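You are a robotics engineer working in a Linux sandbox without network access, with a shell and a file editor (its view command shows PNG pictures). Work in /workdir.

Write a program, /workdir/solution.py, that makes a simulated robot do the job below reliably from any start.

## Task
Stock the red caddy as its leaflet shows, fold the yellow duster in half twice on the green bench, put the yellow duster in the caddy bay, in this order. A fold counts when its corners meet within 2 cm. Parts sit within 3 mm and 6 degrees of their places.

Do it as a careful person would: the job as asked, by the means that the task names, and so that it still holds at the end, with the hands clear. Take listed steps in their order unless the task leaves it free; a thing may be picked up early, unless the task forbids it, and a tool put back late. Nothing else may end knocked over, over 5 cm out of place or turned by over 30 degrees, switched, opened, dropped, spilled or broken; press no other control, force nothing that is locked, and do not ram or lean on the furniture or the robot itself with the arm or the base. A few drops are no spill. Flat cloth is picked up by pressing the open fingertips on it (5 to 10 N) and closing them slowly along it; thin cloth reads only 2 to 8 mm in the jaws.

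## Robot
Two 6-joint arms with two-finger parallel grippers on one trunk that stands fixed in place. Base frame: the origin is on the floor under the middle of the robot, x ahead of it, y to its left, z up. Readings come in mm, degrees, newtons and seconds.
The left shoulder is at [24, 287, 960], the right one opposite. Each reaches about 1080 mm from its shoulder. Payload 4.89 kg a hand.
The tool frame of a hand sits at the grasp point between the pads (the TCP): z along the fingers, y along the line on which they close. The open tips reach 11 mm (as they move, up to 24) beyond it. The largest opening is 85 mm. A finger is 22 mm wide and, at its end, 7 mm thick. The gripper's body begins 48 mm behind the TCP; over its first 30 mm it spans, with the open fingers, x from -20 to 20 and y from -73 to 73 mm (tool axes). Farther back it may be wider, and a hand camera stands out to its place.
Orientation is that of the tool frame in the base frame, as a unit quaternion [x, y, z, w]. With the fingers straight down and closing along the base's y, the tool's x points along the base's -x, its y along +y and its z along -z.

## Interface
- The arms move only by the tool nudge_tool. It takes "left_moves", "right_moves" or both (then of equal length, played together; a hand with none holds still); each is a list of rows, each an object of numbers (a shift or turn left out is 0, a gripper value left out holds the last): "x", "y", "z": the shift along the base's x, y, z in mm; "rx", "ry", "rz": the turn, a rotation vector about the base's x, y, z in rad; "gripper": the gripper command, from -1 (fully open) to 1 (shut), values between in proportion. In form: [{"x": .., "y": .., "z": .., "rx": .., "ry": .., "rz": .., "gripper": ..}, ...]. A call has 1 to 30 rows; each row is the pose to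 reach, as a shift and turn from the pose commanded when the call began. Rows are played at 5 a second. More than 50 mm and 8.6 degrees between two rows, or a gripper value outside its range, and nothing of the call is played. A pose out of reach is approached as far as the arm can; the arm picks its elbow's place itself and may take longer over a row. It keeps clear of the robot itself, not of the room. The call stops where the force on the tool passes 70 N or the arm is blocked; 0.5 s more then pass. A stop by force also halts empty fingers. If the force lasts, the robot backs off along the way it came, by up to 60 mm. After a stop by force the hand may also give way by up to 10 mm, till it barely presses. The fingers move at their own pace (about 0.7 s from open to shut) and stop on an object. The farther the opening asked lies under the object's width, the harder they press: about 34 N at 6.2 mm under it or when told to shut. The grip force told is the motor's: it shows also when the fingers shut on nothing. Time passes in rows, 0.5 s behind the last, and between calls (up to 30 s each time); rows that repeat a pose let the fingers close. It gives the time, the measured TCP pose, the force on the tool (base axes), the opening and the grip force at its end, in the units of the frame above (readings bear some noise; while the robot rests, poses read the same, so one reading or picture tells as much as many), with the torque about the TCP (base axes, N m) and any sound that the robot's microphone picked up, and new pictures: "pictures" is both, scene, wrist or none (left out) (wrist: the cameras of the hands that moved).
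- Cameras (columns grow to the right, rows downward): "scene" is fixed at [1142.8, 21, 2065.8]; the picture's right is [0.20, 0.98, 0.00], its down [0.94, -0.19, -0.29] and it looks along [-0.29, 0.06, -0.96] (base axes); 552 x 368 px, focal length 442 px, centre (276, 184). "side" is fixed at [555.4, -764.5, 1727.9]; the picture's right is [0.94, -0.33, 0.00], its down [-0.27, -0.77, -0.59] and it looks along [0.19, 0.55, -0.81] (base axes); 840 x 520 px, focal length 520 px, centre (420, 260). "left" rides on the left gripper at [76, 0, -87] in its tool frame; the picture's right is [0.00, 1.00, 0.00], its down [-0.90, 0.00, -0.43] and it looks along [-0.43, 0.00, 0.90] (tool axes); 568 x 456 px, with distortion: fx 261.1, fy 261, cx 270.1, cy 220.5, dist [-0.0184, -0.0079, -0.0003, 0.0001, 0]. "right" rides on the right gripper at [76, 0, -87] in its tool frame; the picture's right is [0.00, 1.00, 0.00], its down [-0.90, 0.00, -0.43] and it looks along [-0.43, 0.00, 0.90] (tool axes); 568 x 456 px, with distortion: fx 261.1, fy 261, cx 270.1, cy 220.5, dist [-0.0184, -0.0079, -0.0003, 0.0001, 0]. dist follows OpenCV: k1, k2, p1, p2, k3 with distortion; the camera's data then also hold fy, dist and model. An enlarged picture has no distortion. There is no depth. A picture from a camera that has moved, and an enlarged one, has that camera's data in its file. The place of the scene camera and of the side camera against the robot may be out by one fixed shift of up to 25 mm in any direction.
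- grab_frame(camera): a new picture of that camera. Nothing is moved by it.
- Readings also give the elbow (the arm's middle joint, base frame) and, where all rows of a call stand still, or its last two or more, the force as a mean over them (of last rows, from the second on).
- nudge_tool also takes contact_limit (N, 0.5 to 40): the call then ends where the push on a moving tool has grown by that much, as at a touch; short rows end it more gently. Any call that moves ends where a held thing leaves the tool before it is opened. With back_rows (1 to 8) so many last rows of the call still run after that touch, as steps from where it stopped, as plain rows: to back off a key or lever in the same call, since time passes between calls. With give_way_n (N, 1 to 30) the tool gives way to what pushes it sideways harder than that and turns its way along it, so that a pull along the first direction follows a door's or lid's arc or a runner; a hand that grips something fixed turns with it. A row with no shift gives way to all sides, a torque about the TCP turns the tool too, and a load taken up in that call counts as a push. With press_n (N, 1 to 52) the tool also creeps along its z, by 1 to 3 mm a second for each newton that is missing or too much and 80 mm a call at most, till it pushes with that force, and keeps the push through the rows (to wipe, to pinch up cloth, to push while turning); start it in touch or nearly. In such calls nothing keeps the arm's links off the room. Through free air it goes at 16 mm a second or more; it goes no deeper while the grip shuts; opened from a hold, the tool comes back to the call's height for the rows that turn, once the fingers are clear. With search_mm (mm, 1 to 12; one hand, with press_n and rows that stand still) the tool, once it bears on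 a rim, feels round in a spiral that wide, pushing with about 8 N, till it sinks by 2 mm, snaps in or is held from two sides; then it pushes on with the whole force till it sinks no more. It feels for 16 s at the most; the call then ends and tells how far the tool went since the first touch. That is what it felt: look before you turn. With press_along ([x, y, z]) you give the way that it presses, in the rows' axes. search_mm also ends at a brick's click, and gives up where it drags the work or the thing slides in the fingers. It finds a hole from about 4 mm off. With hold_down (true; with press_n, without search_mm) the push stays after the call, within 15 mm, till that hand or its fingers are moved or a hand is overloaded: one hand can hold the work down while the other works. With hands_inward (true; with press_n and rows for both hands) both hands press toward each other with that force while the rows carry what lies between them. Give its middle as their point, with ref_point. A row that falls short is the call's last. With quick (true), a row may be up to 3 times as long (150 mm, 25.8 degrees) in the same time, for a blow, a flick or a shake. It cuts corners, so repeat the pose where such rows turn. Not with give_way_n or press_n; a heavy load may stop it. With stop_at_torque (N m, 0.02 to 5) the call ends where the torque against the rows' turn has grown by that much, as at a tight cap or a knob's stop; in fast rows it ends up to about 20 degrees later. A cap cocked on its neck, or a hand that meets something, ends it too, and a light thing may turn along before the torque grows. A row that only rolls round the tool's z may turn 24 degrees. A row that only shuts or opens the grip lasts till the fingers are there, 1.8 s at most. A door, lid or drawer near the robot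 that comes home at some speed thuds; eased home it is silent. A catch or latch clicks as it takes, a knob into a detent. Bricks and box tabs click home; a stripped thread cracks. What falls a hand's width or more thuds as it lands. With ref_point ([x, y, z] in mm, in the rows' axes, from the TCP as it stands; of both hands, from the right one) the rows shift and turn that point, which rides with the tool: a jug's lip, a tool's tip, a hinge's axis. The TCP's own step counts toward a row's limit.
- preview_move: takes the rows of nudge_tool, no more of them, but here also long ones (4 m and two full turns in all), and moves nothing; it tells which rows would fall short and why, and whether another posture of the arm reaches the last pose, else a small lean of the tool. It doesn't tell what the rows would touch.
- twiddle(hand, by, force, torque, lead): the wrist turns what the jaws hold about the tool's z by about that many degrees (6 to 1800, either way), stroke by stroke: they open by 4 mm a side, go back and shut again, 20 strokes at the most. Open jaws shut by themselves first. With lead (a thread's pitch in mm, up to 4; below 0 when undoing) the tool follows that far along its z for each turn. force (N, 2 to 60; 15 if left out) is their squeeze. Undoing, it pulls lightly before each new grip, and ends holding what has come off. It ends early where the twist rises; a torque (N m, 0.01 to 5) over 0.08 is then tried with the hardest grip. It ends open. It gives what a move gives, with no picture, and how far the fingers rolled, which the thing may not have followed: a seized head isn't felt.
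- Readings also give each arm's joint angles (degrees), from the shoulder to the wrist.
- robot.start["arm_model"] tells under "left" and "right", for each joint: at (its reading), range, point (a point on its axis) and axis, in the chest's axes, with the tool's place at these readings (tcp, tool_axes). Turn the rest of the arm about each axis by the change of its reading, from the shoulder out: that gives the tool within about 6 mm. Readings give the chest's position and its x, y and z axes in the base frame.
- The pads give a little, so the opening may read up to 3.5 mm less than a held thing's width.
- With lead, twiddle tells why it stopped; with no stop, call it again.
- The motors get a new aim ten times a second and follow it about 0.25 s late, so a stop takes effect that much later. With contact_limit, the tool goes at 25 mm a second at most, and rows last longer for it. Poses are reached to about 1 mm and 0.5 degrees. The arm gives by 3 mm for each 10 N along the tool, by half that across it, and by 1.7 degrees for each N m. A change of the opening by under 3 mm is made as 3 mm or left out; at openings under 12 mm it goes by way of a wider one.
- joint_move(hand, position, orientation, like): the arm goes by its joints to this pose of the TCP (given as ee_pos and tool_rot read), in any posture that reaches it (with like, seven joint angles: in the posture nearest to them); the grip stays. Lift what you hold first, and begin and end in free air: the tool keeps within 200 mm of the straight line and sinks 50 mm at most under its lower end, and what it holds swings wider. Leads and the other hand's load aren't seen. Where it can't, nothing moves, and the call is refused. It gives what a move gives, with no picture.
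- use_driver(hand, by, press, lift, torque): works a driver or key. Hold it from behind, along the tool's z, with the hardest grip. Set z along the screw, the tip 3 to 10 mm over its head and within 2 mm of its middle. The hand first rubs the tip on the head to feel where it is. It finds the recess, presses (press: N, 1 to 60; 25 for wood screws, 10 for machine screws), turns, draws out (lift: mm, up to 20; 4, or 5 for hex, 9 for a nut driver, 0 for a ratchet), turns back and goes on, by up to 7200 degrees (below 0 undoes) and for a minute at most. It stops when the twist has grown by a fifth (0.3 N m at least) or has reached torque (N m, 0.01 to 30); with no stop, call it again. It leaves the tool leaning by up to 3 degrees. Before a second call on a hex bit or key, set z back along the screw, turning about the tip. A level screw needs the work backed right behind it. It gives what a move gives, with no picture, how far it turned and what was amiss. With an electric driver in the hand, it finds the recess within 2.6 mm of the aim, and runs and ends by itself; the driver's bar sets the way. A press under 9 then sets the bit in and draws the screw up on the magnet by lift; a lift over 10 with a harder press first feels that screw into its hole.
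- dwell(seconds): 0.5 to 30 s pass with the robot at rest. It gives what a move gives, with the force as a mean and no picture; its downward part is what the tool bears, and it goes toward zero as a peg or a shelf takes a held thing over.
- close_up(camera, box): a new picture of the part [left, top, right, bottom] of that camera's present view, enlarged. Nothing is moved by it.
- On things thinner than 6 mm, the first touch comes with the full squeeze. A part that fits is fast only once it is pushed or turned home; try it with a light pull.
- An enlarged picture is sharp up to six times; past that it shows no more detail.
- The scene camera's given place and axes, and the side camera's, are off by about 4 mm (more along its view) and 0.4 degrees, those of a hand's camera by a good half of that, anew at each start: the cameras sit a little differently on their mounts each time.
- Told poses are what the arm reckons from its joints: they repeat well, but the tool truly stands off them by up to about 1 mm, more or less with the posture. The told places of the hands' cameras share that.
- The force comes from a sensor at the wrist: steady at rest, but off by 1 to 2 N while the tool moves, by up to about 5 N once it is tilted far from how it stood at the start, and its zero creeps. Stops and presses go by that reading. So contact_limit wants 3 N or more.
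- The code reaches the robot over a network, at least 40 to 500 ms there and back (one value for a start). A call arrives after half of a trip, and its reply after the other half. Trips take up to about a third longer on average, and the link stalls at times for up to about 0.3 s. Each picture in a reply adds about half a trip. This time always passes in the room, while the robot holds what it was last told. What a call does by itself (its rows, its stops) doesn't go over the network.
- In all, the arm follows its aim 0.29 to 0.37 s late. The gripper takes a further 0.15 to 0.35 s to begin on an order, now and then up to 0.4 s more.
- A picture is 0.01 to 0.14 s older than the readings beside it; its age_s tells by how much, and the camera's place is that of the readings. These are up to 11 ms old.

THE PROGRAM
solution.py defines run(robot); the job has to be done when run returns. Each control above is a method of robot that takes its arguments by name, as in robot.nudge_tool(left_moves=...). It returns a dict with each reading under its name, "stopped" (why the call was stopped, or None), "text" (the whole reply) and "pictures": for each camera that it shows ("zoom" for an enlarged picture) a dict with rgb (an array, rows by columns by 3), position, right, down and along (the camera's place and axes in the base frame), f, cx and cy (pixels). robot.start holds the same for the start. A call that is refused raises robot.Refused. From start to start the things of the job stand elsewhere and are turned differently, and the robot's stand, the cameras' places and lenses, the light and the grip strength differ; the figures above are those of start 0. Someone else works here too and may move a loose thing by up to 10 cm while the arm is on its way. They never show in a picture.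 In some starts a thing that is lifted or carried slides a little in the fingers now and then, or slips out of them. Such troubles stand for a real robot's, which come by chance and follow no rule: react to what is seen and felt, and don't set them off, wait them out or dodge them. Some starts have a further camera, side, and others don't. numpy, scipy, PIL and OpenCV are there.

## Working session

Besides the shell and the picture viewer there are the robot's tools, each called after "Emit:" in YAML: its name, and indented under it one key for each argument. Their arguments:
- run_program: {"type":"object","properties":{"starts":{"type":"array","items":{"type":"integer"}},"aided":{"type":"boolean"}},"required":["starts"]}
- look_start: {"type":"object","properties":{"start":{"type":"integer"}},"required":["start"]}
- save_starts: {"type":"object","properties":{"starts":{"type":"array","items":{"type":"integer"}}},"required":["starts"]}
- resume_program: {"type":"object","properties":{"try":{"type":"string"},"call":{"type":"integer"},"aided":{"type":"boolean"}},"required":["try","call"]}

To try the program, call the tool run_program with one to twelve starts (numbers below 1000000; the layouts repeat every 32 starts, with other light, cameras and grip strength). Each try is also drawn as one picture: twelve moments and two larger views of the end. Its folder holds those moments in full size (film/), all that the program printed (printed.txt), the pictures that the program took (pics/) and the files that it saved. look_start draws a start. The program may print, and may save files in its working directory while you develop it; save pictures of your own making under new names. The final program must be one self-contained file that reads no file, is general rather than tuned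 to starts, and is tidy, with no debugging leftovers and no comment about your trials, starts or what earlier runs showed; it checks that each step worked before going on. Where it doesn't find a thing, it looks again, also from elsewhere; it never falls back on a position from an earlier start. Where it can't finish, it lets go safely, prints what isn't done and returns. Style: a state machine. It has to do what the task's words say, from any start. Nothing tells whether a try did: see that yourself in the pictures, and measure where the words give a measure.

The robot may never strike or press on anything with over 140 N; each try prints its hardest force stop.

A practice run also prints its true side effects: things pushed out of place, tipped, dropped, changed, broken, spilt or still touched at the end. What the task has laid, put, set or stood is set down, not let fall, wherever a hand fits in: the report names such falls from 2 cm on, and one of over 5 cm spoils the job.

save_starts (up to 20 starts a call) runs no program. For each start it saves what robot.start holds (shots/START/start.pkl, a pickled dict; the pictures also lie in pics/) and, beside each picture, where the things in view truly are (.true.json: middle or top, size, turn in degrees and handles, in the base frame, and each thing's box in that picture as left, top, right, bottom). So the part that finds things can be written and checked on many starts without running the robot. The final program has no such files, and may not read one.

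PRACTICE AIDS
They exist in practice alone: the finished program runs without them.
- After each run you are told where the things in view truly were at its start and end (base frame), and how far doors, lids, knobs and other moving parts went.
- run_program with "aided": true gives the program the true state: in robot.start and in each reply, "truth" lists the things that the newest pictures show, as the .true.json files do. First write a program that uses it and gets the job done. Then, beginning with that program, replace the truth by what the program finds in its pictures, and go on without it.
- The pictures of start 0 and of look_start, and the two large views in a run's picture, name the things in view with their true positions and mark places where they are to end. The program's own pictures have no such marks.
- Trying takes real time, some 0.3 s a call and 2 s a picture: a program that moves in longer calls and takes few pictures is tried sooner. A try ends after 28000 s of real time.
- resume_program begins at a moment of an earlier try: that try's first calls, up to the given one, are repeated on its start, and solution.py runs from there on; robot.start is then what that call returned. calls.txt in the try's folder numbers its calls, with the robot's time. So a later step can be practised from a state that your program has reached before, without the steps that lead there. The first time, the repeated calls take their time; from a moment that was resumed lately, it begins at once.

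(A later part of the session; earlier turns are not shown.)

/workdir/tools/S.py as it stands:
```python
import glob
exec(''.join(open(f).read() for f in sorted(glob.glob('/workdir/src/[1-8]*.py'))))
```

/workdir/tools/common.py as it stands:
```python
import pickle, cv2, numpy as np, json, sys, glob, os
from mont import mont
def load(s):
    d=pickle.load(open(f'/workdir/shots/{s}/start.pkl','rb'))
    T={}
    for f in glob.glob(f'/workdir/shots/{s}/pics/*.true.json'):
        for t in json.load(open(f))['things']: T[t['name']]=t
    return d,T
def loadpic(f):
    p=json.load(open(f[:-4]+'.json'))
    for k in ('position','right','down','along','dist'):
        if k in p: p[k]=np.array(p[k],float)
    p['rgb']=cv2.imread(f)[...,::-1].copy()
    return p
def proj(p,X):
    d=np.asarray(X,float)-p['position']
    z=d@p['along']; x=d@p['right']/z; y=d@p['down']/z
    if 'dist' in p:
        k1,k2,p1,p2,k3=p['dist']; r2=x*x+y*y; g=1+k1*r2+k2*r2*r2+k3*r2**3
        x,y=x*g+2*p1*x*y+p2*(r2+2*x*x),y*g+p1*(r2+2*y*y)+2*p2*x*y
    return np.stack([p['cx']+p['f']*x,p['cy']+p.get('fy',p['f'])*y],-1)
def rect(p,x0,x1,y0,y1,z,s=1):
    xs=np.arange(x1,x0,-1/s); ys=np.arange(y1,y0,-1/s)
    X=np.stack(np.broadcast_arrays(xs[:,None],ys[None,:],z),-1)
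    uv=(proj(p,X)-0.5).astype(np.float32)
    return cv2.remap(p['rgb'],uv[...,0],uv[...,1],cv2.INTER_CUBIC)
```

View /workdir/runs/046_start45/film.png

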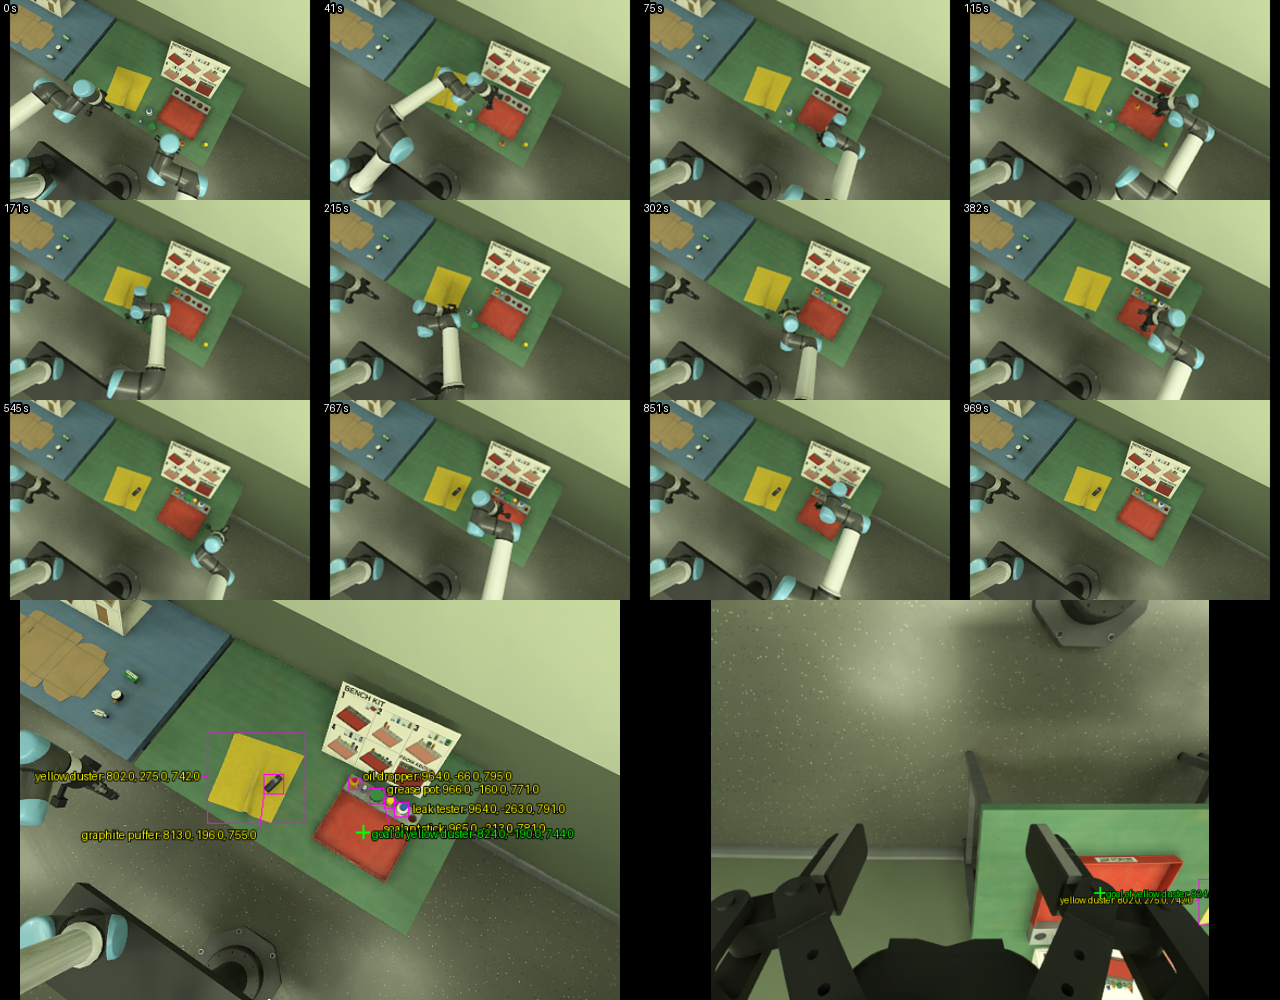

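```bash
cd /workdir; cat src/40_view.py src/45_bottles.py
```

```text
# ---------------------------------------------------------------- pictures

# A colour is a stretch between two points in (red / green, blue / green), as logarithms and
# against the bench's green in the same picture, and the width of that stretch.
COLOURS = {
    "bench": ((-0.04, -0.03), (0.05, 0.03), 0.08),
    "green": ((-0.28, -0.18), (-0.70, -0.50), 0.08),
    "grey": ((0.27, 0.17), (0.35, 0.27), 0.10),
    "yellow": ((0.40, -0.45), (0.50, -1.80), 0.10),
    "orange": ((0.66, -0.30), (0.82, -1.40), 0.10),
    "red": ((1.00, 0.05), (1.90, 0.45), 0.16),
    "blue": ((-0.50, 0.95), (0.00, 0.72), 0.15),
}
BENCH_GREEN = np.log([92.0, 132.0, 84.0])


def sample(image, pixels):
    """The image's values at these pixels; zero outside it."""
    flat = pixels.reshape(-1, 2).astype(np.float32)
    rows = np.pad(flat, ((0, -len(flat) % 1024), (0, 0))).reshape(-1, 1024, 2)
    values = cv2.remap(image, rows, None, cv2.INTER_LINEAR)
    return values.reshape((-1,) + image.shape[2:])[:len(flat)].reshape(pixels.shape[:-1] + image.shape[2:])


class View:
    """A picture with its camera, its colours and the part of it that the hand leaves free."""

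    def __init__(self, picture, hand=None, opening=0.0, mount=np.zeros(6)):
        self.told = Pose(np.array(picture["position"], float),
                         np.column_stack([unit(picture[axis]) for axis in ("right", "down", "along")]))
        self.focal = np.array([picture["f"], picture.get("fy", picture["f"])], float)
        self.centre = np.array([picture["cx"], picture["cy"]], float) - 0.5
        self.lens = tuple(picture.get("dist", (0.0,) * 5))
        self.remount(mount)
        self.rgb = cv2.GaussianBlur(np.asarray(picture["rgb"], np.float32), (0, 0), 0.7) + 4
        self.greenness = self.rgb[..., 1] - self.rgb[..., 0]
        self.likeness = self.sort_colours()
        self.free = np.ones(self.rgb.shape[:2], np.float32)
        self.free[:2] = self.free[-2:] = self.free[:, :2] = self.free[:, -2:] = 0
        if hand is not None:
            self.hide(hand, opening)

    def remount(self, mount):
        """Correct the camera's place by a shift and a turn in its own axes."""
        self.eye = self.told.pos + self.told.rot @ mount[:3]
        self.axes = self.told.rot @ Rotation.from_rotvec(np.radians(mount[3:])).as_matrix()

    def sort_colours(self):
        logs = np.log(self.rgb)
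        red, green, blue = logs.transpose(2, 0, 1)
        bench = (green - red > 0.25) & (green - red < 0.58) & (green - blue > 0.3) & (green > 4.2)
        logs -= np.median(logs[bench], axis=0) if bench.mean() > 0.02 else BENCH_GREEN
        tint = logs[..., [0, 2]] - logs[..., [1]]
        weights = {}
        for name, (a, b, width) in COLOURS.items():
            a, b = np.float32(a), np.float32(b)
            share = np.clip((tint - a) @ (b - a) / ((b - a) @ (b - a)), 0, 1)
            weights[name] = (1 + ((tint - a - share[..., None] * (b - a)) ** 2).sum(axis=2) / width ** 2) ** -2
        total = sum(weights.values()) + 1e-3
        likeness = {name: weight / total for name, weight in weights.items()}
        light = logs.max(axis=2)
        likeness["black"] = np.maximum(likeness["grey"] * np.clip((0.45 - light) / 0.5, 0, 1),
                                       np.clip((-0.55 - light) / 0.35, 0, 1))
        likeness["white"] = likeness["grey"] * np.clip((light + 0.3) / 0.4, 0, 1)
        return likeness

    def hide(self, hand, opening):
        for corners in box_corners(hand_boxes(opening)):
            local = (hand.pos + corners @ hand.rot.T - self.eye) @ self.axes
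            if local[:, 2].min() > 8:
                pixels = self.centre + self.focal * local[:, :2] / local[:, 2:]
                cv2.fillConvexPoly(self.free, cv2.convexHull(np.round(pixels).astype(np.int32)), 0)
        self.free = cv2.erode(self.free, np.ones((5, 5)))

    def project(self, points):
        x, y, z = np.moveaxis((points - self.eye) @ self.axes, -1, 0)
        z = np.maximum(z, 0.5 * np.hypot(x, y) + 1e-6)
        x, y = x / z, y / z
        k1, k2, p1, p2, k3 = self.lens
        square = x * x + y * y
        gain = 1 + square * (k1 + square * (k2 + square * k3))
        bent = (x * gain + 2 * p1 * x * y + p2 * (square + 2 * x * x),
                y * gain + 2 * p2 * x * y + p1 * (square + 2 * y * y))
        return np.stack(bent, axis=-1) * self.focal + self.centre

    def shows(self, points):
        return sample(self.free, self.project(points))

    def colour(self, name, points):
        """How much these points look like the colour; zero where they are not in view."""
        pixels = self.project(points)
        return sample(self.likeness[name], pixels) * sample(self.free, pixels)

    def edges(self, points, tangents, reach, gauge):
        """The pixels where `gauge` changes most across the given lines, the normals and the change."""
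        pixels = self.project(points)
        normals = unit((self.project(points + tangents) - pixels)[:, ::-1] * [1, -1])
        offsets = np.arange(-reach - 1.0, reach + 1.01, 0.25)
        line = pixels[:, None] + offsets[:, None] * normals[:, None]
        values = sample(gauge, line)
        change = np.abs(values[:, 8:] - values[:, :-8])
        peak = change.max(axis=1)
        weights = (change - 0.8 * peak[:, None]).clip(min=0)
        weights *= np.abs(offsets[4:-4] - offsets[4:-4][change.argmax(axis=1), None]) < 1.6
        found = weights @ offsets[4:-4] / (weights.sum(axis=1) + 1e-9)
        clear = (sample(self.free, line).min(axis=1) > 0.9) & (np.abs(found) < reach - 0.6)
        return pixels + found[:, None] * normals, normals, peak * clear


def mean_colour(views, name, points):
    """How much the points look like the colour, in the views that show them."""
    return (sum(view.colour(name, points) for view in views)
            / np.maximum(sum(view.shows(points) for view in views), 1.0))


# ---------------------------------------------------------------- finding the caddy and the bench

WORK_AREA = ((520.0, 1120.0), (-700.0, 700.0))


def search_caddy(views, step=12.0):
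    """The caddy's rough place, from the colours of its bay, its rack and the bench around it."""
    (x0, x1), (y0, y1) = WORK_AREA
    places = grid(np.arange(x0, x1, step), np.arange(y0, y1, step), [BENCH_Z])
    marks = (("red", 1.0, grid(np.linspace(-98, 98, 5), np.linspace(-138, 138, 6), [14])),
             ("grey", 0.5, grid([113, 169], np.linspace(-140, 140, 6), [RIM_HEIGHT])),
             ("red", -0.7, np.vstack([grid([-128, 192], np.linspace(-140, 140, 5), [14]),
                                      grid(np.linspace(-100, 100, 5), [-168, 168], [14])])))
    for headings in (np.arange(-40.0, 41.0, 10.0), np.arange(-44.0, 45.0, 2.0)):
        scores = np.array([sum(weight * mean_colour(views, name, places[:, None] + local @ axes).mean(axis=1)
                               for name, weight, local in marks)
                           for axes in (Caddy(0, 0, heading).axes for heading in headings)])
        row, column = np.unravel_index(scores.argmax(), scores.shape)
        best = places[column]
        places = best + grid(*[np.arange(-18.0, 19.0, 3.0)] * 2, [0.0])
    return Caddy(best[0], best[1], headings[row]) if scores.max() > 0.75 else None


def caddy_edges(view, caddy, reach):
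    """Points on the caddy's outline and on its holes' rims, and what the view shows across them."""
    u, v, _ = caddy.to_local(view.eye)
    crosswise, lengthwise = np.arange(-140.0, 141.0, 7.0), np.arange(CADDY_NEAR + 8, CADDY_FAR - 6, 7.0)
    ends = np.vstack([grid([CADDY_FAR], crosswise, [RIM_HEIGHT * (u < CADDY_FAR)]),
                      grid([CADDY_NEAR], crosswise, [RIM_HEIGHT * (u > CADDY_NEAR)]),
                      grid([BAY_HALF[0]], crosswise, [RIM_HEIGHT if u > BAY_HALF[0] else FLOOR_HEIGHT])])
    sides = np.vstack([grid(lengthwise, [sign * CADDY_HALF_WIDTH], [RIM_HEIGHT * (sign * v < CADDY_HALF_WIDTH)])
                       for sign in (-1, 1)])
    ring = np.array([toward(angle) for angle in range(0, 360, 15)])
    rims = np.vstack([[HOLE_ROW, bottle.hole, HOLE_RIM_HEIGHT] + bottle.hole_radius * ring for bottle in BOTTLES])
    lines = ((ends, toward(90), view.greenness), (sides, toward(0), view.greenness),
             (rims, np.tile(left_of(ring), (len(BOTTLES), 1)), view.rgb[..., 1]))
    found = [(local, *view.edges(caddy.to_base(local), tangents @ caddy.axes, reach, gauge))
             for local, tangents, gauge in lines]
    return [np.concatenate(part) for part in zip(*found)]


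def fit_caddy(views, caddy, mount, caddy_slack, mount_slack):
    """The caddy and the camera's mount that fit the edges best, and the share of them that agree."""
    values = start = np.concatenate([caddy.place, mount])
    slack = np.concatenate([caddy_slack * np.array([1.0, 1.0, 0.3]), mount_slack * np.repeat([1.0, 0.1], 3)])

    def misses(trial):
        gaps = []
        for view, (local, pixels, normals) in zip(views, matches):
            view.remount(trial[3:])
            gaps.append(((view.project(Caddy(*trial[:3]).to_base(local)) - pixels) * normals).sum(axis=1))
        return np.concatenate(gaps)

    def costs(trial, scale):
        gaps = misses(trial) / scale
        return np.concatenate([0.5 * np.sign(gaps) * np.sqrt(np.log1p(gaps ** 2)), (trial - start) / slack])

    for reach in (8.0, 4.0, 2.5, 2.5):
        caddy, matches, shown = Caddy(*values[:3]), [], 0
        for view in views:
            view.remount(values[3:])
            local, pixels, normals, change = caddy_edges(view, caddy, reach)
            matches.append([part[change > 6] for part in (local, pixels, normals)])
            shown += view.shows(caddy.to_base(local)).sum()
        values = least_squares(costs, values, x_scale=slack, args=(reach / 8,)).x
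    return Caddy(*values[:3]), values[3:], (np.abs(misses(values)) < 1.0).sum() / max(shown, 60)


def find_bench(views, caddy):
    """The bench's front edge: where, coming from the robot, the green begins."""
    xs, ys = np.arange(WORK_AREA[0][0] - 60, caddy.origin[0], 1.0), caddy.origin[1] + np.arange(-250, 600, 10.0)
    points = grid(xs, ys, [BENCH_Z]).reshape(len(ys), len(xs), 3)
    green = ndimage.uniform_filter1d(mean_colour(views, "bench", points), 9)
    shown = ndimage.minimum_filter1d(sum(view.shows(points) for view in views), 31) > 0.9
    rise = (green[:, 10:] - green[:, :-10]) * shown[:, 5:-5]
    rows = (rise.max(axis=1) > 0.5) & (green[np.arange(len(ys)), (rise.argmax(axis=1) - 12).clip(0)] < 0.3)
    if rows.sum() < 20:
        return None
    slope, offset = siegelslopes(xs[5:-5][rise.argmax(axis=1)][rows], ys[rows])
    return Bench((offset, 0.0), -np.degrees(np.arctan(slope)))
# ---------------------------------------------------------------- finding the bottles

def band_colour(bottle, height):
    return next(colour for _, top, colour in bottle.bands if height <= top)


def outline(bottle, feet, axes, eye):
    """For many stands at once, pieces of the bottle's outline: points, normals, lengths, colour."""
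    offset = eye - feet
    along = (offset * axes).sum(axis=1, keepdims=True)
    out = offset - along * axes + 1e-6
    away = np.linalg.norm(out, axis=1, keepdims=True)
    frame = np.stack([out / away, np.cross(axes, out / away), axes], axis=1)
    sight = np.hypot(away, along)
    profile = np.array([(0, 0), *bottle.profile, (0, bottle_height(bottle))], float)
    faces = unit(np.diff(profile, axis=0)[:, ::-1] * [1, -1])

    def placed(radial, axial, angles):
        local = np.broadcast_arrays(radial * np.cos(angles), radial * np.sin(angles), axial)
        return np.stack(local, axis=-1) @ frame

    for (radius, height), below, over in zip(profile[1:], faces, faces[1:]):
        if below[0] * over[1] - below[1] * over[0] > 0:
            angles = np.radians(np.arange(9.0, 360.0, 18.0))[None]
            lower, upper = (face[0] * (away * np.cos(angles) - radius) + face[1] * (along - height)
                            for face in (below, over))
            normal = unit(np.abs(upper)[..., None] * below + np.abs(lower)[..., None] * over)
            length = 0.314 * radius * np.sqrt(1 - (away / sight * np.sin(angles)) ** 2) * (lower * upper < 0)
            yield (feet[:, None] + placed(radius, height, angles), placed(normal[..., 0], normal[..., 1], angles),
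                   length, band_colour(bottle, height))
    for (r0, h0), (r1, h1), face in zip(profile, profile[1:], faces):
        if h1 - h0 > 4:
            count = int((h1 - h0) / 7) + 1
            shares = np.repeat((np.arange(count) + 0.5) / count, 2)[None]
            cosine = (r0 - face[1] * (along - h0) / face[0]) / away
            angles = np.arccos(cosine.clip(-1, 1)) * np.tile([1, -1], count)
            length = (h1 - h0) / count * away / sight * (np.abs(cosine) < 1) * np.ones_like(shares)
            yield (feet[:, None] + placed(r0 + shares * (r1 - r0), h0 + shares * (h1 - h0), angles),
                   placed(face[0], face[1], angles), length, band_colour(bottle, h1))


def match(bottle, feet, axes, views, slack):
    """How well each stand fits the views, 0 to 1: the right colour inside an edge, all around."""
    total, length = 0.0, 0.0
    for view in views:
        width = max(slack, 1.1 * np.linalg.norm(view.eye - feet.mean(axis=0)) / view.focal[0])
        for points, normals, lengths, colour in outline(bottle, feet, axes, view.eye):
            inner, outer, deep = (view.project(points + step * normals) for step in (-width, width, -width - 1.5))
            inside, outside = sample(view.rgb, inner), sample(view.rgb, outer)
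            step = np.linalg.norm(inside - outside, axis=2) / (np.linalg.norm(inside + outside, axis=2) + 40)
            own = sample(view.likeness[colour], deep)
            fit = own * (1 - 0.6 * sample(view.likeness[colour], outer)) * step / (step + 0.07)
            lengths = lengths * sample(view.free, inner) * sample(view.free, outer)
            total, length = total + (fit * lengths).sum(axis=1), length + lengths.sum(axis=1)
    return total / np.maximum(length, 3.5 * bottle_radius(bottle) * len(views) ** 0.5)


def least_match(bottle):
    """From this match on a bottle counts as seen; white and black turn up in the rack and in shadows too."""
    return 0.23 if bottle.bands[0][2] in ("white", "black") else 0.14


def refine(bottle, stand, views, shifts, turns=(), rounds=(5.0, 3.0, 1.8, 1.0, 0.6, 0.35, 0.2)):
    """The best stand near this one, shifted along and turned about the given axes, and its match."""
    half = bottle_height(bottle) / 2
    basis = np.array([(*shift, 0, 0, 0) for shift in shifts] + [(0, 0, 0, *(axis / half)) for axis in turns])
    count = 20 * len(basis) ** 2
    chance = np.random.default_rng(0)
    centre, axis = stand.foot + half * stand.axis, stand.axis
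    for spread in rounds:
        moves = np.vstack([np.zeros(6), spread * chance.normal(size=(count, len(basis))) @ basis])
        centres, axes = centre + moves[:, :3], unit(axis + np.cross(moves[:, 3:], axis))
        best = np.argsort(-match(bottle, centres - half * axes, axes, views, 0.8 * spread))[:len(basis) + 1]
        centre, axis = centres[best].mean(axis=0), unit(axes[best].mean(axis=0))
    stand = Stand(centre - half * axis, axis)
    return stand, float(match(bottle, stand.foot[None], axis[None], views, 1.2)[0])


def best_of(stands_and_matches):
    return max(stands_and_matches, key=lambda found: found[1])


def turned_over(bottle, stand):
    """The stand with the bottle's body in the same place and its top the other way."""
    return Stand(stand.foot + bottle.bands[0][1] * stand.axis, -stand.axis)


def best_places(bottle, centres, axes, views, count):
    """The stands that match best among these, no two of them alike."""
    feet = centres - bottle_height(bottle) / 2 * axes
    scores = np.concatenate([match(bottle, feet[k:k + 2000], axes[k:k + 2000], views, 4.0)
                             for k in range(0, len(feet), 2000)])
    chosen = []
    for _ in range(count):
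        k = scores.argmax()
        chosen.append(Stand(feet[k], axes[k]))
        scores[(np.linalg.norm(centres - centres[k], axis=1) < 14) & (axes @ axes[k] > 0.85)] = -1
    return chosen


def coloured(bottle, views, centres, most):
    """The indices of the places that look most like the bottle."""
    colours = {colour for _, _, colour in bottle.bands}
    spots = centres[:, None] + 0.5 * bottle_radius(bottle) * np.vstack([np.eye(3), -np.eye(3)])
    looks = sum(mean_colour(views, colour, spots) for colour in colours - {"red"}).mean(axis=1)
    return np.argsort(-looks)[:min(most, max((looks > 0.15).sum(), 1))]


def find_standing(bottle, views, caddy, places):
    """The bottle standing upright at one of the places or near it, and its match."""
    half = bottle_height(bottle) / 2
    centres = np.column_stack([places[:, :2], caddy.ground(places) + half])
    centres = centres[coloured(bottle, views, centres, 5000)]
    stands = best_places(bottle, centres, np.tile(UP, (len(centres), 1)), views, 3)
    return best_of(refine(bottle, stand, views, np.eye(3)[:2]) for stand in stands)


def find_fallen(bottle, views, room, places):
    """The bottle lying or leaning at one of the places or near it, and its match."""
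    caddy, half, radius = room.caddy, bottle_height(bottle) / 2, bottle.profile[0][0]
    centres, axes = [], []
    for tilt in (25, 50, 70, 90):
        sin, cos = np.sin(np.radians(tilt)), np.cos(np.radians(tilt))
        spots = np.column_stack([places[:, :2], np.full(len(places), BENCH_Z + 3 + half * cos + radius * sin)])
        if tilt < 90:
            spots = spots[caddy.covers(spots, half)]
        if len(spots):
            spots = spots[coloured(bottle, views, spots, 250)]
            for heading in range(0, 360, 18):
                centres.append(spots)
                axes.append(np.tile(sin * toward(heading) + cos * UP, (len(spots), 1)))
    stands = best_places(bottle, np.vstack(centres), np.vstack(axes), views, 5)

    def refined(guess):
        found, fit = refine(bottle, guess, views, np.eye(3), across(guess.axis), (5, 4, 3, 2, 1.3, 0.8, 0.5, 0.3))
        skin = bottle_points(bottle, found)
        if 0.25 < abs(found.axis[2]) < 0.99:  # leaning is unlikely, the more so with nothing to lean on
            fit *= 0.85 if room.things.query(skin)[0].min() < 7 else 0.65
        return found, fit * max(1 - 3 * caddy.buries(skin).mean(), 0.0)

    stand, score = best_of(map(refined, stands))
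    stand, score = best_of([(stand, score), refined(turned_over(bottle, stand))])
    middle = middle_of(bottle, stand)
    resting = caddy.ground(middle) + radius
    if abs(stand.axis[2]) > 0.2 or abs(middle[2] - resting) > 5:
        return stand, score
    flat = Stand(np.append(middle[:2], resting) - half * level(stand.axis), level(stand.axis))
    return best_of([(stand, score - 0.03), refine(bottle, flat, views, np.eye(3)[:2], [UP])])


def label_sense(bottle, stand, views):
    """Above zero if the label's band is seen where this stand has it, below zero if at the other end."""
    if bottle.name not in LABEL_BANDS:
        return 1.0
    low, high, shade = LABEL_BANDS[bottle.name]
    ring = ring_around(stand.axis, 36)
    heights = np.linspace(low, high, 5)
    bands = [stand.foot + band[:, None, None] * stand.axis + bottle.profile[0][0] * ring
             for band in (heights, bottle_height(bottle) - heights)]
    total, weight = 0.0, 1e-6
    for view in views:
        facing = [((unit(view.eye - band) * ring).sum(axis=2) - 0.3).clip(min=0) * view.shows(band) for band in bands]
        light = [np.log(sample(view.rgb, view.project(band))[..., 0] + 1) for band in bands]
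        total += (np.minimum(*facing) * (light[0] - light[1])).sum()
        weight += np.minimum(*facing).sum()
    return shade * total / weight


def seat_match(bottle, views, caddy):
    """How far from its hole the part of a bottle that stands out of the rack is seen, and its match."""
    sunk = HOLE_RIM_HEIGHT - FLOOR_HEIGHT
    part = bottle._replace(profile=tuple((radius, max(height - sunk, 0.0)) for radius, height in bottle.profile),
                           bands=tuple((low - sunk, top - sunk, colour) for low, top, colour in bottle.bands))
    stand, score = refine(part, Stand(caddy.seat(bottle) + sunk * UP, UP), views, np.eye(3)[:2])
    return span(stand.foot, caddy.seat(bottle)), score


def around(point, radius, step=5.0):
    """Places on the bench around a point."""
    offsets = np.arange(-radius, radius + 0.1, step)
    places = grid(offsets, offsets, [0.0])
    return above(point, 0.0) + places[np.linalg.norm(places, axis=1) <= radius]
```

```bash
cd /workdir; cat tools/tf.py; echo ------; cat tools/ts2.py; echo ------; cat tools/mont.py; ls runs/046_start45/pics | head -20; grep -o "SEARCH_NEARBY.*" runs/046_start45/states.txt | grep -o "'last_place':np.array([^)]*)" 
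```

```text
"""find_fallen/standing on all SEARCH_NEARBY triples"""
import sys; sys.path.insert(0,'/workdir/tools')
from ds import *
from multiprocessing import Pool
import re
jobs=[]
for run in sys.argv[1:]:
    for d in sorted(glob.glob(f'/workdir/runs/{run}_start*')):
        names=[m.group(1) for l in open(d+'/notes.txt') for m in [re.search(r'SEARCH_NEARBY (\w+)',l)] if m]
        sh=list(dataset(d.split('/')[-1],'SEARCH_NEARBY')); last=None
        if len(sh)==3*len(names):
            for k,n in enumerate(names):
                b=[b for b in BOTTLES if b.name.startswith(n)][0]; c=np.array(sh[3*k+2].T[b.name]['centre']); c0=np.array(sh[3*k].T[b.name]['centre'])
                P=sh[3*k+1].l['pose'][sh[3*k].side]; tgt=np.array(P[0])+np.array(P[1])@(CAMERA_ON_TOOL+280*CAMERA_SIGHT)
                if (last is None or span(c,last)>3) and c[2]>700 and span(c,c0)<3 and span(tgt,c)<150: jobs.append((d.split('/')[-1],b,sh[3*k:3*k+3],tgt))
                last=c
def job(j):
    d,b,sh,tgt=j; T=sh[-1].T[b.name]; c=np.array(T['centre']); V=[s.view() for s in sh]
    bay=sh[-1].T['caddy bay']; cad=Caddy(*bay['top'][:2],bay['yaw']+90); P=around(tgt,150); P=P[cad.to_local(P)[:,0]<CADDY_FAR+40]
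    for o in BOTTLES:
        if o!=b: P=P[np.linalg.norm((P-sh[-1].T[o.name]['centre'])[:,:2],axis=1)>bottle_radius(o)+5]
    f=find_fallen(b,V,Room(cad,None,{}),P); s=find_standing(b,V,cad,P); E=lambda st:np.linalg.norm(middle_of(b,st)-c)
    return (d[:3]+'_'+d[9:],b.name[:5],T['tilt'],round(s[1],2),round(E(s[0]),1),round(f[1],2),round(E(f[0]),1),round(np.degrees(np.arccos(abs(f[0].axis[2])))),round(label_sense(b,f[0],V),2),span(c,cad.seat(b))<3)
with Pool(2) as p: R=p.map(job,jobs,1)
import pickle; pickle.dump(R,open('/tmp/tf.pkl','wb'))
print(len(R),'upright',sum(r[2]<5 for r in R),'flat',sum(85<r[2]<95 for r in R))
for r in R:
    up=r[2]<5 or r[2]>175
    if r[-1]: continue
    if (up and (r[4]>2.5 or (r[5]>0.9*r[3] and r[7]>8))) or (not up and (r[6]>2.5 or r[3]>0.75*r[5] or not 85<r[2]<95)): print(*r[:-1])
print('min scores up',sorted(r[3] for r in R if r[2]<5 and not r[-1])[:5],'lying',sorted(r[5] for r in R if r[2]>5)[:5])
------
import sys; sys.path.insert(0,'/workdir/tools')
from ds import *
from multiprocessing import Pool
key=sys.argv[1]; n=3 if 'NEAR' in key else 1
shots=[s for run in sys.argv[2:] for s in dataset(run,key)]
jobs=[shots[i:i+n] for i in range(0,len(shots)-n+1,n)]
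def job(g):
    s=g[-1]; bay=s.T['caddy bay']; cad=caddy_of(s)
    if span(cad.origin,bay['top'])>4: cad=Caddy(*bay['top'][:2],bay['yaw']+90)
    V=[x.view() for x in g]; o=[]
    v=V[len(V)//2]; P=s.l['pose'][s.side]; rot=np.array(P[1]); tgt=np.array(P[0])+rot@(CAMERA_ON_TOOL+280*CAMERA_SIGHT)
    for b in BOTTLES:
        T=s.T[b.name]; seated=np.linalg.norm(cad.seat(b)+bottle_height(b)/2*UP-T['centre'])<4
        off,sc=seat_match(b,V,cad); o.append((b.name,seated,round(sc,2),round(off,1),int(span(tgt,cad.seat(b))),s.f[14:26]+s.f[-14:-10]))
    return o
with Pool(2) as p: R=sum(p.map(job,jobs),[])
for b in BOTTLES:
    for near in ((1,0) if n==3 else (None,)):
        f=lambda x: x[0]==b.name and (near is None or (x[4]<110)==near)
        y=sorted(x[2:] for x in R if f(x) and x[1]); no=sorted((x[2:] for x in R if f(x) and not x[1] and x[3]<5),reverse=True)
        print(b.name[:5],near,len(y),'seated',[x[0] for x in y[:5]],'med',y[len(y)//2][0] if y else '', '| not',len(no),[x[0] for x in no[:4]],no[0][-1] if no else '')
------
import cv2, numpy as np, sys
def mont(ims,cols):
    h=max(i.shape[0] for i in ims); w=max(i.shape[1] for i in ims)
    rows=(len(ims)+cols-1)//cols
    o=np.zeros((rows*h,cols*w,3),np.uint8)
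    for k,i in enumerate(ims):
        o[k//cols*h:k//cols*h+i.shape[0],k%cols*w:k%cols*w+i.shape[1]]=i
    return o
if __name__=='__main__':
    out,cols,scale=sys.argv[1],int(sys.argv[2]),float(sys.argv[3])
    ims=[]
    for f in sys.argv[4:]:
        i=cv2.imread(f); i=cv2.resize(i,None,fx=scale,fy=scale,interpolation=cv2.INTER_AREA if scale<1 else cv2.INTER_CUBIC)
        cv2.putText(i,f.split('/')[-1][:-4],(4,14),0,0.45,(0,0,255),1); ims.append(i)
    cv2.imwrite(out,mont(ims,cols))
000_left.json
000_left.png
000_right.json
000_right.png
000_scene.json
000_scene.png
000_side.json
000_side.png
002_scene.json
002_scene.png
003_side.json
003_side.png
006_right.json
006_right.png
009_right.json
009_right.png
011_right.json
011_right.png
014_right.json
014_right.png
'last_place':np.array([855.2, -119.5, 852.2])
'last_place':np.array([689.3, -57.6, 851.2])
'last_place':np.array([796.62929, -528.49076, 778.0])
'last_place':np.array([621.29605, 143.75058, 778.0])
'last_place':np.array([742.3, -54.3, 859.7])
'last_place':np.array([913.99382, -495.26728, 754.5])
'last_place':np.array([906.88284, -495.39689, 754.5])
'last_place':np.array([912.88901, -495.0231, 754.5])
'last_place':np.array([905.46222, -495.22535, 754.5])
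'last_place':np.array([906.22709, -495.26453, 754.5])
'last_place':np.array([905.29765, -495.46386, 754.5])
'last_place':np.array([912.86976, -495.15911, 754.5])
```

```bash
cd /workdir; cat tools/ds.py; ls tools; P=runs/046_start45/pics; python3 tools/mont.py /tmp/m.png 2 1 $P/006_right.png $P/009_right.png $P/011_right.png $P/014_right.png; cat src/30_plan.py
```

```text
from S import *
from common import *
import collections,time
np.set_printoptions(precision=2,suppress=True,linewidth=200)
class Shot:
    def __init__(s,start,l,f,T): s.start,s.l,s.f,s.T,s.tag=start,l,f,T,l['tag']; s.side=s.tag.split()[0]
    def view(s):
        p=loadpic(s.f)
        if s.side not in SIDES: return View(p)
        P=s.l['pose'][s.side]; return View(p,Pose(np.array(P[0]),np.array(P[1])),P[2],np.array(s.l['mounts'][s.side]))
def dataset(run,key=''):
    for d in sorted(glob.glob(f'/workdir/runs/{run}' + ('' if 'start' in run else '_start*')),key=lambda d:int(d.split('start')[-1])):
        if not os.path.exists(d+'/log.json'): continue
        L=json.load(open(d+'/log.json')); fs=[f for f in sorted(glob.glob(d+'/pics/*.png')) if not os.path.basename(f).startswith('000')][-(len(L)-1):]
        T={t['name']:t for t in L[0]['truth']}
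        for l,f in zip(L[1:],fs):
            T=dict(T); T.update({t['name']:t for t in l['truth'] or []})
            if key in l['tag']: yield Shot(int(d.split('start')[-1]),l,f,T)
def caddy_of(s):
    l=[l for l in open(os.path.dirname(s.f)+'/../notes.txt') if 'SURVEY caddy' in l]
    return Caddy(*map(float,l[-1].split('[')[1].split(']')[0].split())) if l else Caddy(*s.T['caddy bay']['top'][:2],0)
S.py
bot.py
bot2.py
botv.py
cal.py
cl.py
col.py
common.py
dims.py
ds.py
ed.py
edge.py
idx.py
last.sh
lay.py
mont.py
n.sh
pl.py
r.py
res.py
show.sh
sum.py
t.py
t1.py
tc.py
tf.py
tg.py
tplan.py
tr.py
ts.py
ts2.py
ts3.py
tw.py
unroll.py
# ---------------------------------------------------------------- planning a bottle's way

# A grasp: the fingers' tilt to the bottle's axis, the height on the bottle, how far beyond the
# TCP the axis passes, and how much wider than the bottle the jaws come down on it.
Grasp = namedtuple("Grasp", "tilt height depth slack")
Hold = namedtuple("Hold", "pose gap strain")
Plan = namedtuple("Plan", "score side grasp pick place goal")
RELEASE_SLACK = 7.0
SLIDE_ALLOWANCE = 20.0  # how far a bottle can slide down in the jaws without leaving them


def grasp_pose(stand, ahead, grasp):
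    rot = tool_axes(ahead, grasp.tilt, stand.axis)
    return Pose(stand.foot + grasp.height * stand.axis - grasp.depth * rot[:, 2], rot)


class Room:
    """What the arm has to keep clear of while it handles one bottle."""

    def __init__(self, caddy, bench, others):
        self.caddy, self.bench = caddy, bench
        self.bottles = np.vstack([np.zeros((1, 3))] + [bottle_points(*other) for other in others.items()])
        self.fixed = caddy_points(caddy)
        self.coarse = np.vstack([self.bottles[::5], self.fixed[::5]])
        self.things = KDTree(np.vstack([self.bottles, self.fixed]))

    def gap(self, side, pose, opening):
        """The room around the arm; close to the bench and the caddy a small gap will do."""
        floor = self.caddy.ground(pose.pos).clip(max=BENCH_Z + FLOOR_HEIGHT)
        gap = 5 * (min(lowest_point(pose, opening), lowest_point(pose, opening - 20)) - floor)
        if gap < 0:
            return gap
        ends = np.vstack(posture(side, pose).links)
        lowest_link = ends[self.bench.depth(ends) > -60, 2].min(initial=np.inf)
        return min(gap, hand_gap(pose, opening, self.bottles), 3 * hand_gap(pose, opening, self.fixed),
                   link_gap(side, pose, self.coarse) / 2, (lowest_link - 48 - BENCH_Z) / 2)


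def grasps_for(bottle, stand, slack):
    if upright(stand):
        return [Grasp(tilt, height, 6.0, slack) for tilt in (30, 36, 42, 22, 12) for height in bottle.grips]
    heights = (bottle.grips[0] - 4, 0.4 * bottle_height(bottle))
    tilts = (30, 44, 58, 66, 76, 90, 108, 126) if stand.axis[2] > -0.5 else (120, 135, 150)
    return [Grasp(tilt, height, depth, slack)
            for tilt in tilts for height in heights for depth in (6.0, 11.0, 16.0, 21.0)]


def holds_at(room, side, stand, grasp, opening, least_gap):
    """The poses for this grasp that the arm reaches with room to spare."""
    found = []
    for ahead in ring_around(stand.axis, 45 if upright(stand) else 24):
        pose = grasp_pose(stand, ahead, grasp)
        if pose.rot[2, 2] < -0.35 and reachable(side, pose) and reachable(side, shifted(pose, 70 * UP)):
            arm, gap = posture(side, pose), min(room.gap(side, pose, opening), 12.0)
            strain = max(arm.stretch - 790, 0) / 8 + abs(arm.sway) / 25 + max(abs(arm.roll) - 163, 0) / 4
            if gap > least_gap:
                found.append(Hold(pose, gap, strain))
    return found


def joins(side, pick, place):
    """Whether the wrist can turn straight from one pose to the other."""
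    path = [shifted(blend(pick, place, share), 70 * UP) for share in np.linspace(0, 1, 9)]
    rolls = [posture(side, pose).roll for pose in path]
    return all(reachable(side, pose) for pose in path) and np.abs(np.diff(rolls)).max() < 60


def plan_move(room, side, bottle, stand, goals, slack, least_gap):
    """The best way for this hand to take a bottle from its stand to one of the goals, or None."""
    best = None
    width = 2 * bottle_radius(bottle)
    own_skin = bottle_points(bottle, stand)
    for grasp in grasps_for(bottle, stand, slack):
        picks = [pick for pick in holds_at(room, side, stand, grasp, width + slack, least_gap)
                 if hand_gap(pick.pose, width + slack, own_skin) > 3
                 and hand_gap(pick.pose, width, room.things.data) > 1]
        for goal in goals if picks else []:
            places = holds_at(room, side, goal, grasp, width + RELEASE_SLACK, least_gap)
            cost = abs(grasp.tilt - 30) / 8 + grasp.depth / 3 + 4 * (not room.caddy.covers(goal.foot))
            pairs = [(min(pick.gap, place.gap) + 0.2 * (pick.gap + place.gap) - pick.strain - place.strain - cost,
                      pick.pose, place.pose) for pick, place in product(picks, places)]
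            for score, pick, place in sorted(pairs, key=lambda pair: -pair[0]):
                if best and score <= best.score:
                    break
                if joins(side, pick, place):
                    best = Plan(score, side, grasp, pick, place, goal)
    return best


def spare_stands(room, bottle, lying=()):
    """Clear places in the bay and in front of it, for a bottle to stand, or to lie at these headings."""
    caddy, half = room.caddy, bottle_height(bottle) / 2
    spots = caddy.to_base(np.vstack([grid([-40, 30], [-70, 0, 70], [FLOOR_HEIGHT]), grid([-165], [-80, 80], [0])]))
    clear = 45 + half * bool(lying)
    spots = [spot for spot in spots
             if np.linalg.norm(room.bottles - spot, axis=1).min() > clear and room.bench.depth(spot) > clear]
    if not lying:
        return [Stand(spot, UP) for spot in spots]
    return [Stand(spot + bottle_radius(bottle) * UP - half * axis, axis)
            for spot in spots for axis in map(toward, lying)]


def first_plan(room, bottle, stand, goal_sets):
    """A plan to the first set of goals that can be served, with ample room if there is any."""
    for goals, (slack, least_gap), side in product(goal_sets, ((20.0, 4.0), (10.0, 2.0)), ("right", "left")):
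        plan = plan_move(room, side, bottle, stand, goals, slack, least_gap)
        if plan:
            return plan
    return None


def plan_roll(room, bottle, stand):
    """A hand, its pose with the shut fingertips on a lying bottle, and a stroke that rolls it clear."""
    body = stand.foot + bottle.bands[0][1] / 2 * stand.axis
    way = left_of(level(stand.axis))
    if room.caddy.ground(body) > BENCH_Z + FLOOR_HEIGHT:
        way = -way if way @ room.caddy.ahead > 0 else way
        safe = way @ room.caddy.ahead < -0.6  # off the rack only into the bay
    else:
        way = max((way, -way), key=lambda way: room.things.query(body + 30 * way)[0])
        safe = room.bench.depth(body + 30 * way) > 15
    for behind, side, camera_side in product((7.0, 2.0, -3.0), ("right", "left"), (way, -way)):
        pose = leaned(side, body + bottle.profile[0][0] * UP - behind * way, tool_axes(camera_side, 0))
        if safe and reachable(side, pose) and room.gap(side, pose, 0.0) > 3:
            return side, pose, 2 * (behind + 10) * way
    raise Setback(f"no hand can roll the {bottle.name} clear")


def viewpoint(room, side, target, distance, heading, tilt):
    """The reachable pose nearest to this heading and tilt from which the camera looks at the target."""
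    choices = sorted((abs(h) + abs(t), h, t) for h in range(-90, 91, 10) for t in range(-10, 46, 5))
    for _, h, t in choices:
        rot = tool_axes(toward(heading + h), tilt + t)
        pose = Pose(target - rot @ (CAMERA_ON_TOOL + distance * CAMERA_SIGHT), rot)
        if (reachable(side, pose) and posture(side, pose).stretch < 800
                and room.gap(side, pose, WIDEST_OPENING) > 15):
            return pose
    raise Setback(f"the {side} hand finds no place to look from")


def low_route(room, side, bottle, held, corners):
    """Poses along the corners, each no higher than hand and bottle need to pass over things."""
    width = 2 * bottle_radius(bottle)
    skin = bottle_points(bottle, held, step=12.0, count=10)
    wanted = min(10.0, room.gap(side, corners[0], width) - 1, room.gap(side, corners[-1], width) - 1)

    def passes(pose):
        points = pose.pos + skin @ pose.rot.T
        points = np.vstack([points, points - SLIDE_ALLOWANCE * UP])
        return (points[:, 2].min() > BENCH_Z + FLOOR_HEIGHT + 3 and room.things.query(points)[0].min() > 11
                and room.gap(side, pose, width) > wanted)

    route = [corners[0]]
    for a, b in zip(corners, corners[1:]):
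        count = int(max(span(a.pos, b.pos) / 18, np.linalg.norm(rotation_between(a.rot, b.rot)) / 0.12)) + 1
        route += [blend(a, b, (k + 1) / count) for k in range(count)]
    lifts = [next((lift for lift in range(0, 160, 5) if passes(shifted(pose, lift * UP))), 160)
             for pose in route]
    lifts = ndimage.maximum_filter1d(lifts, 3, mode="nearest")
    return [shifted(pose, lift * UP) for pose, lift in zip(route, lifts)]


def carry_route(room, side, bottle, held, pick, place):
    """The lowest of a few ways from over the pick to over the place."""
    caddy = room.caddy
    doorstep = shifted(place, -60 * caddy.ahead)
    inner = np.array([BAY_HALF[0] - 60, BAY_HALF[1] - 60, 0.0])
    in_bay = caddy.to_base(caddy.to_local(pick.pos).clip(-inner, inner))
    detour = Pose(np.append(in_bay[:2], pick.pos[2]), pick.rot)
    routes = [low_route(room, side, bottle, held, corners)
              for corners in ([pick, doorstep, place], [pick, detour, doorstep, place], [pick, place])]
    routes = [route for route in routes if all(reachable(side, pose) for pose in route)] or routes[-1:]
    return min(routes, key=lambda route: sum(pose.pos[2] - pick.pos[2] - 25 for pose in route))
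```

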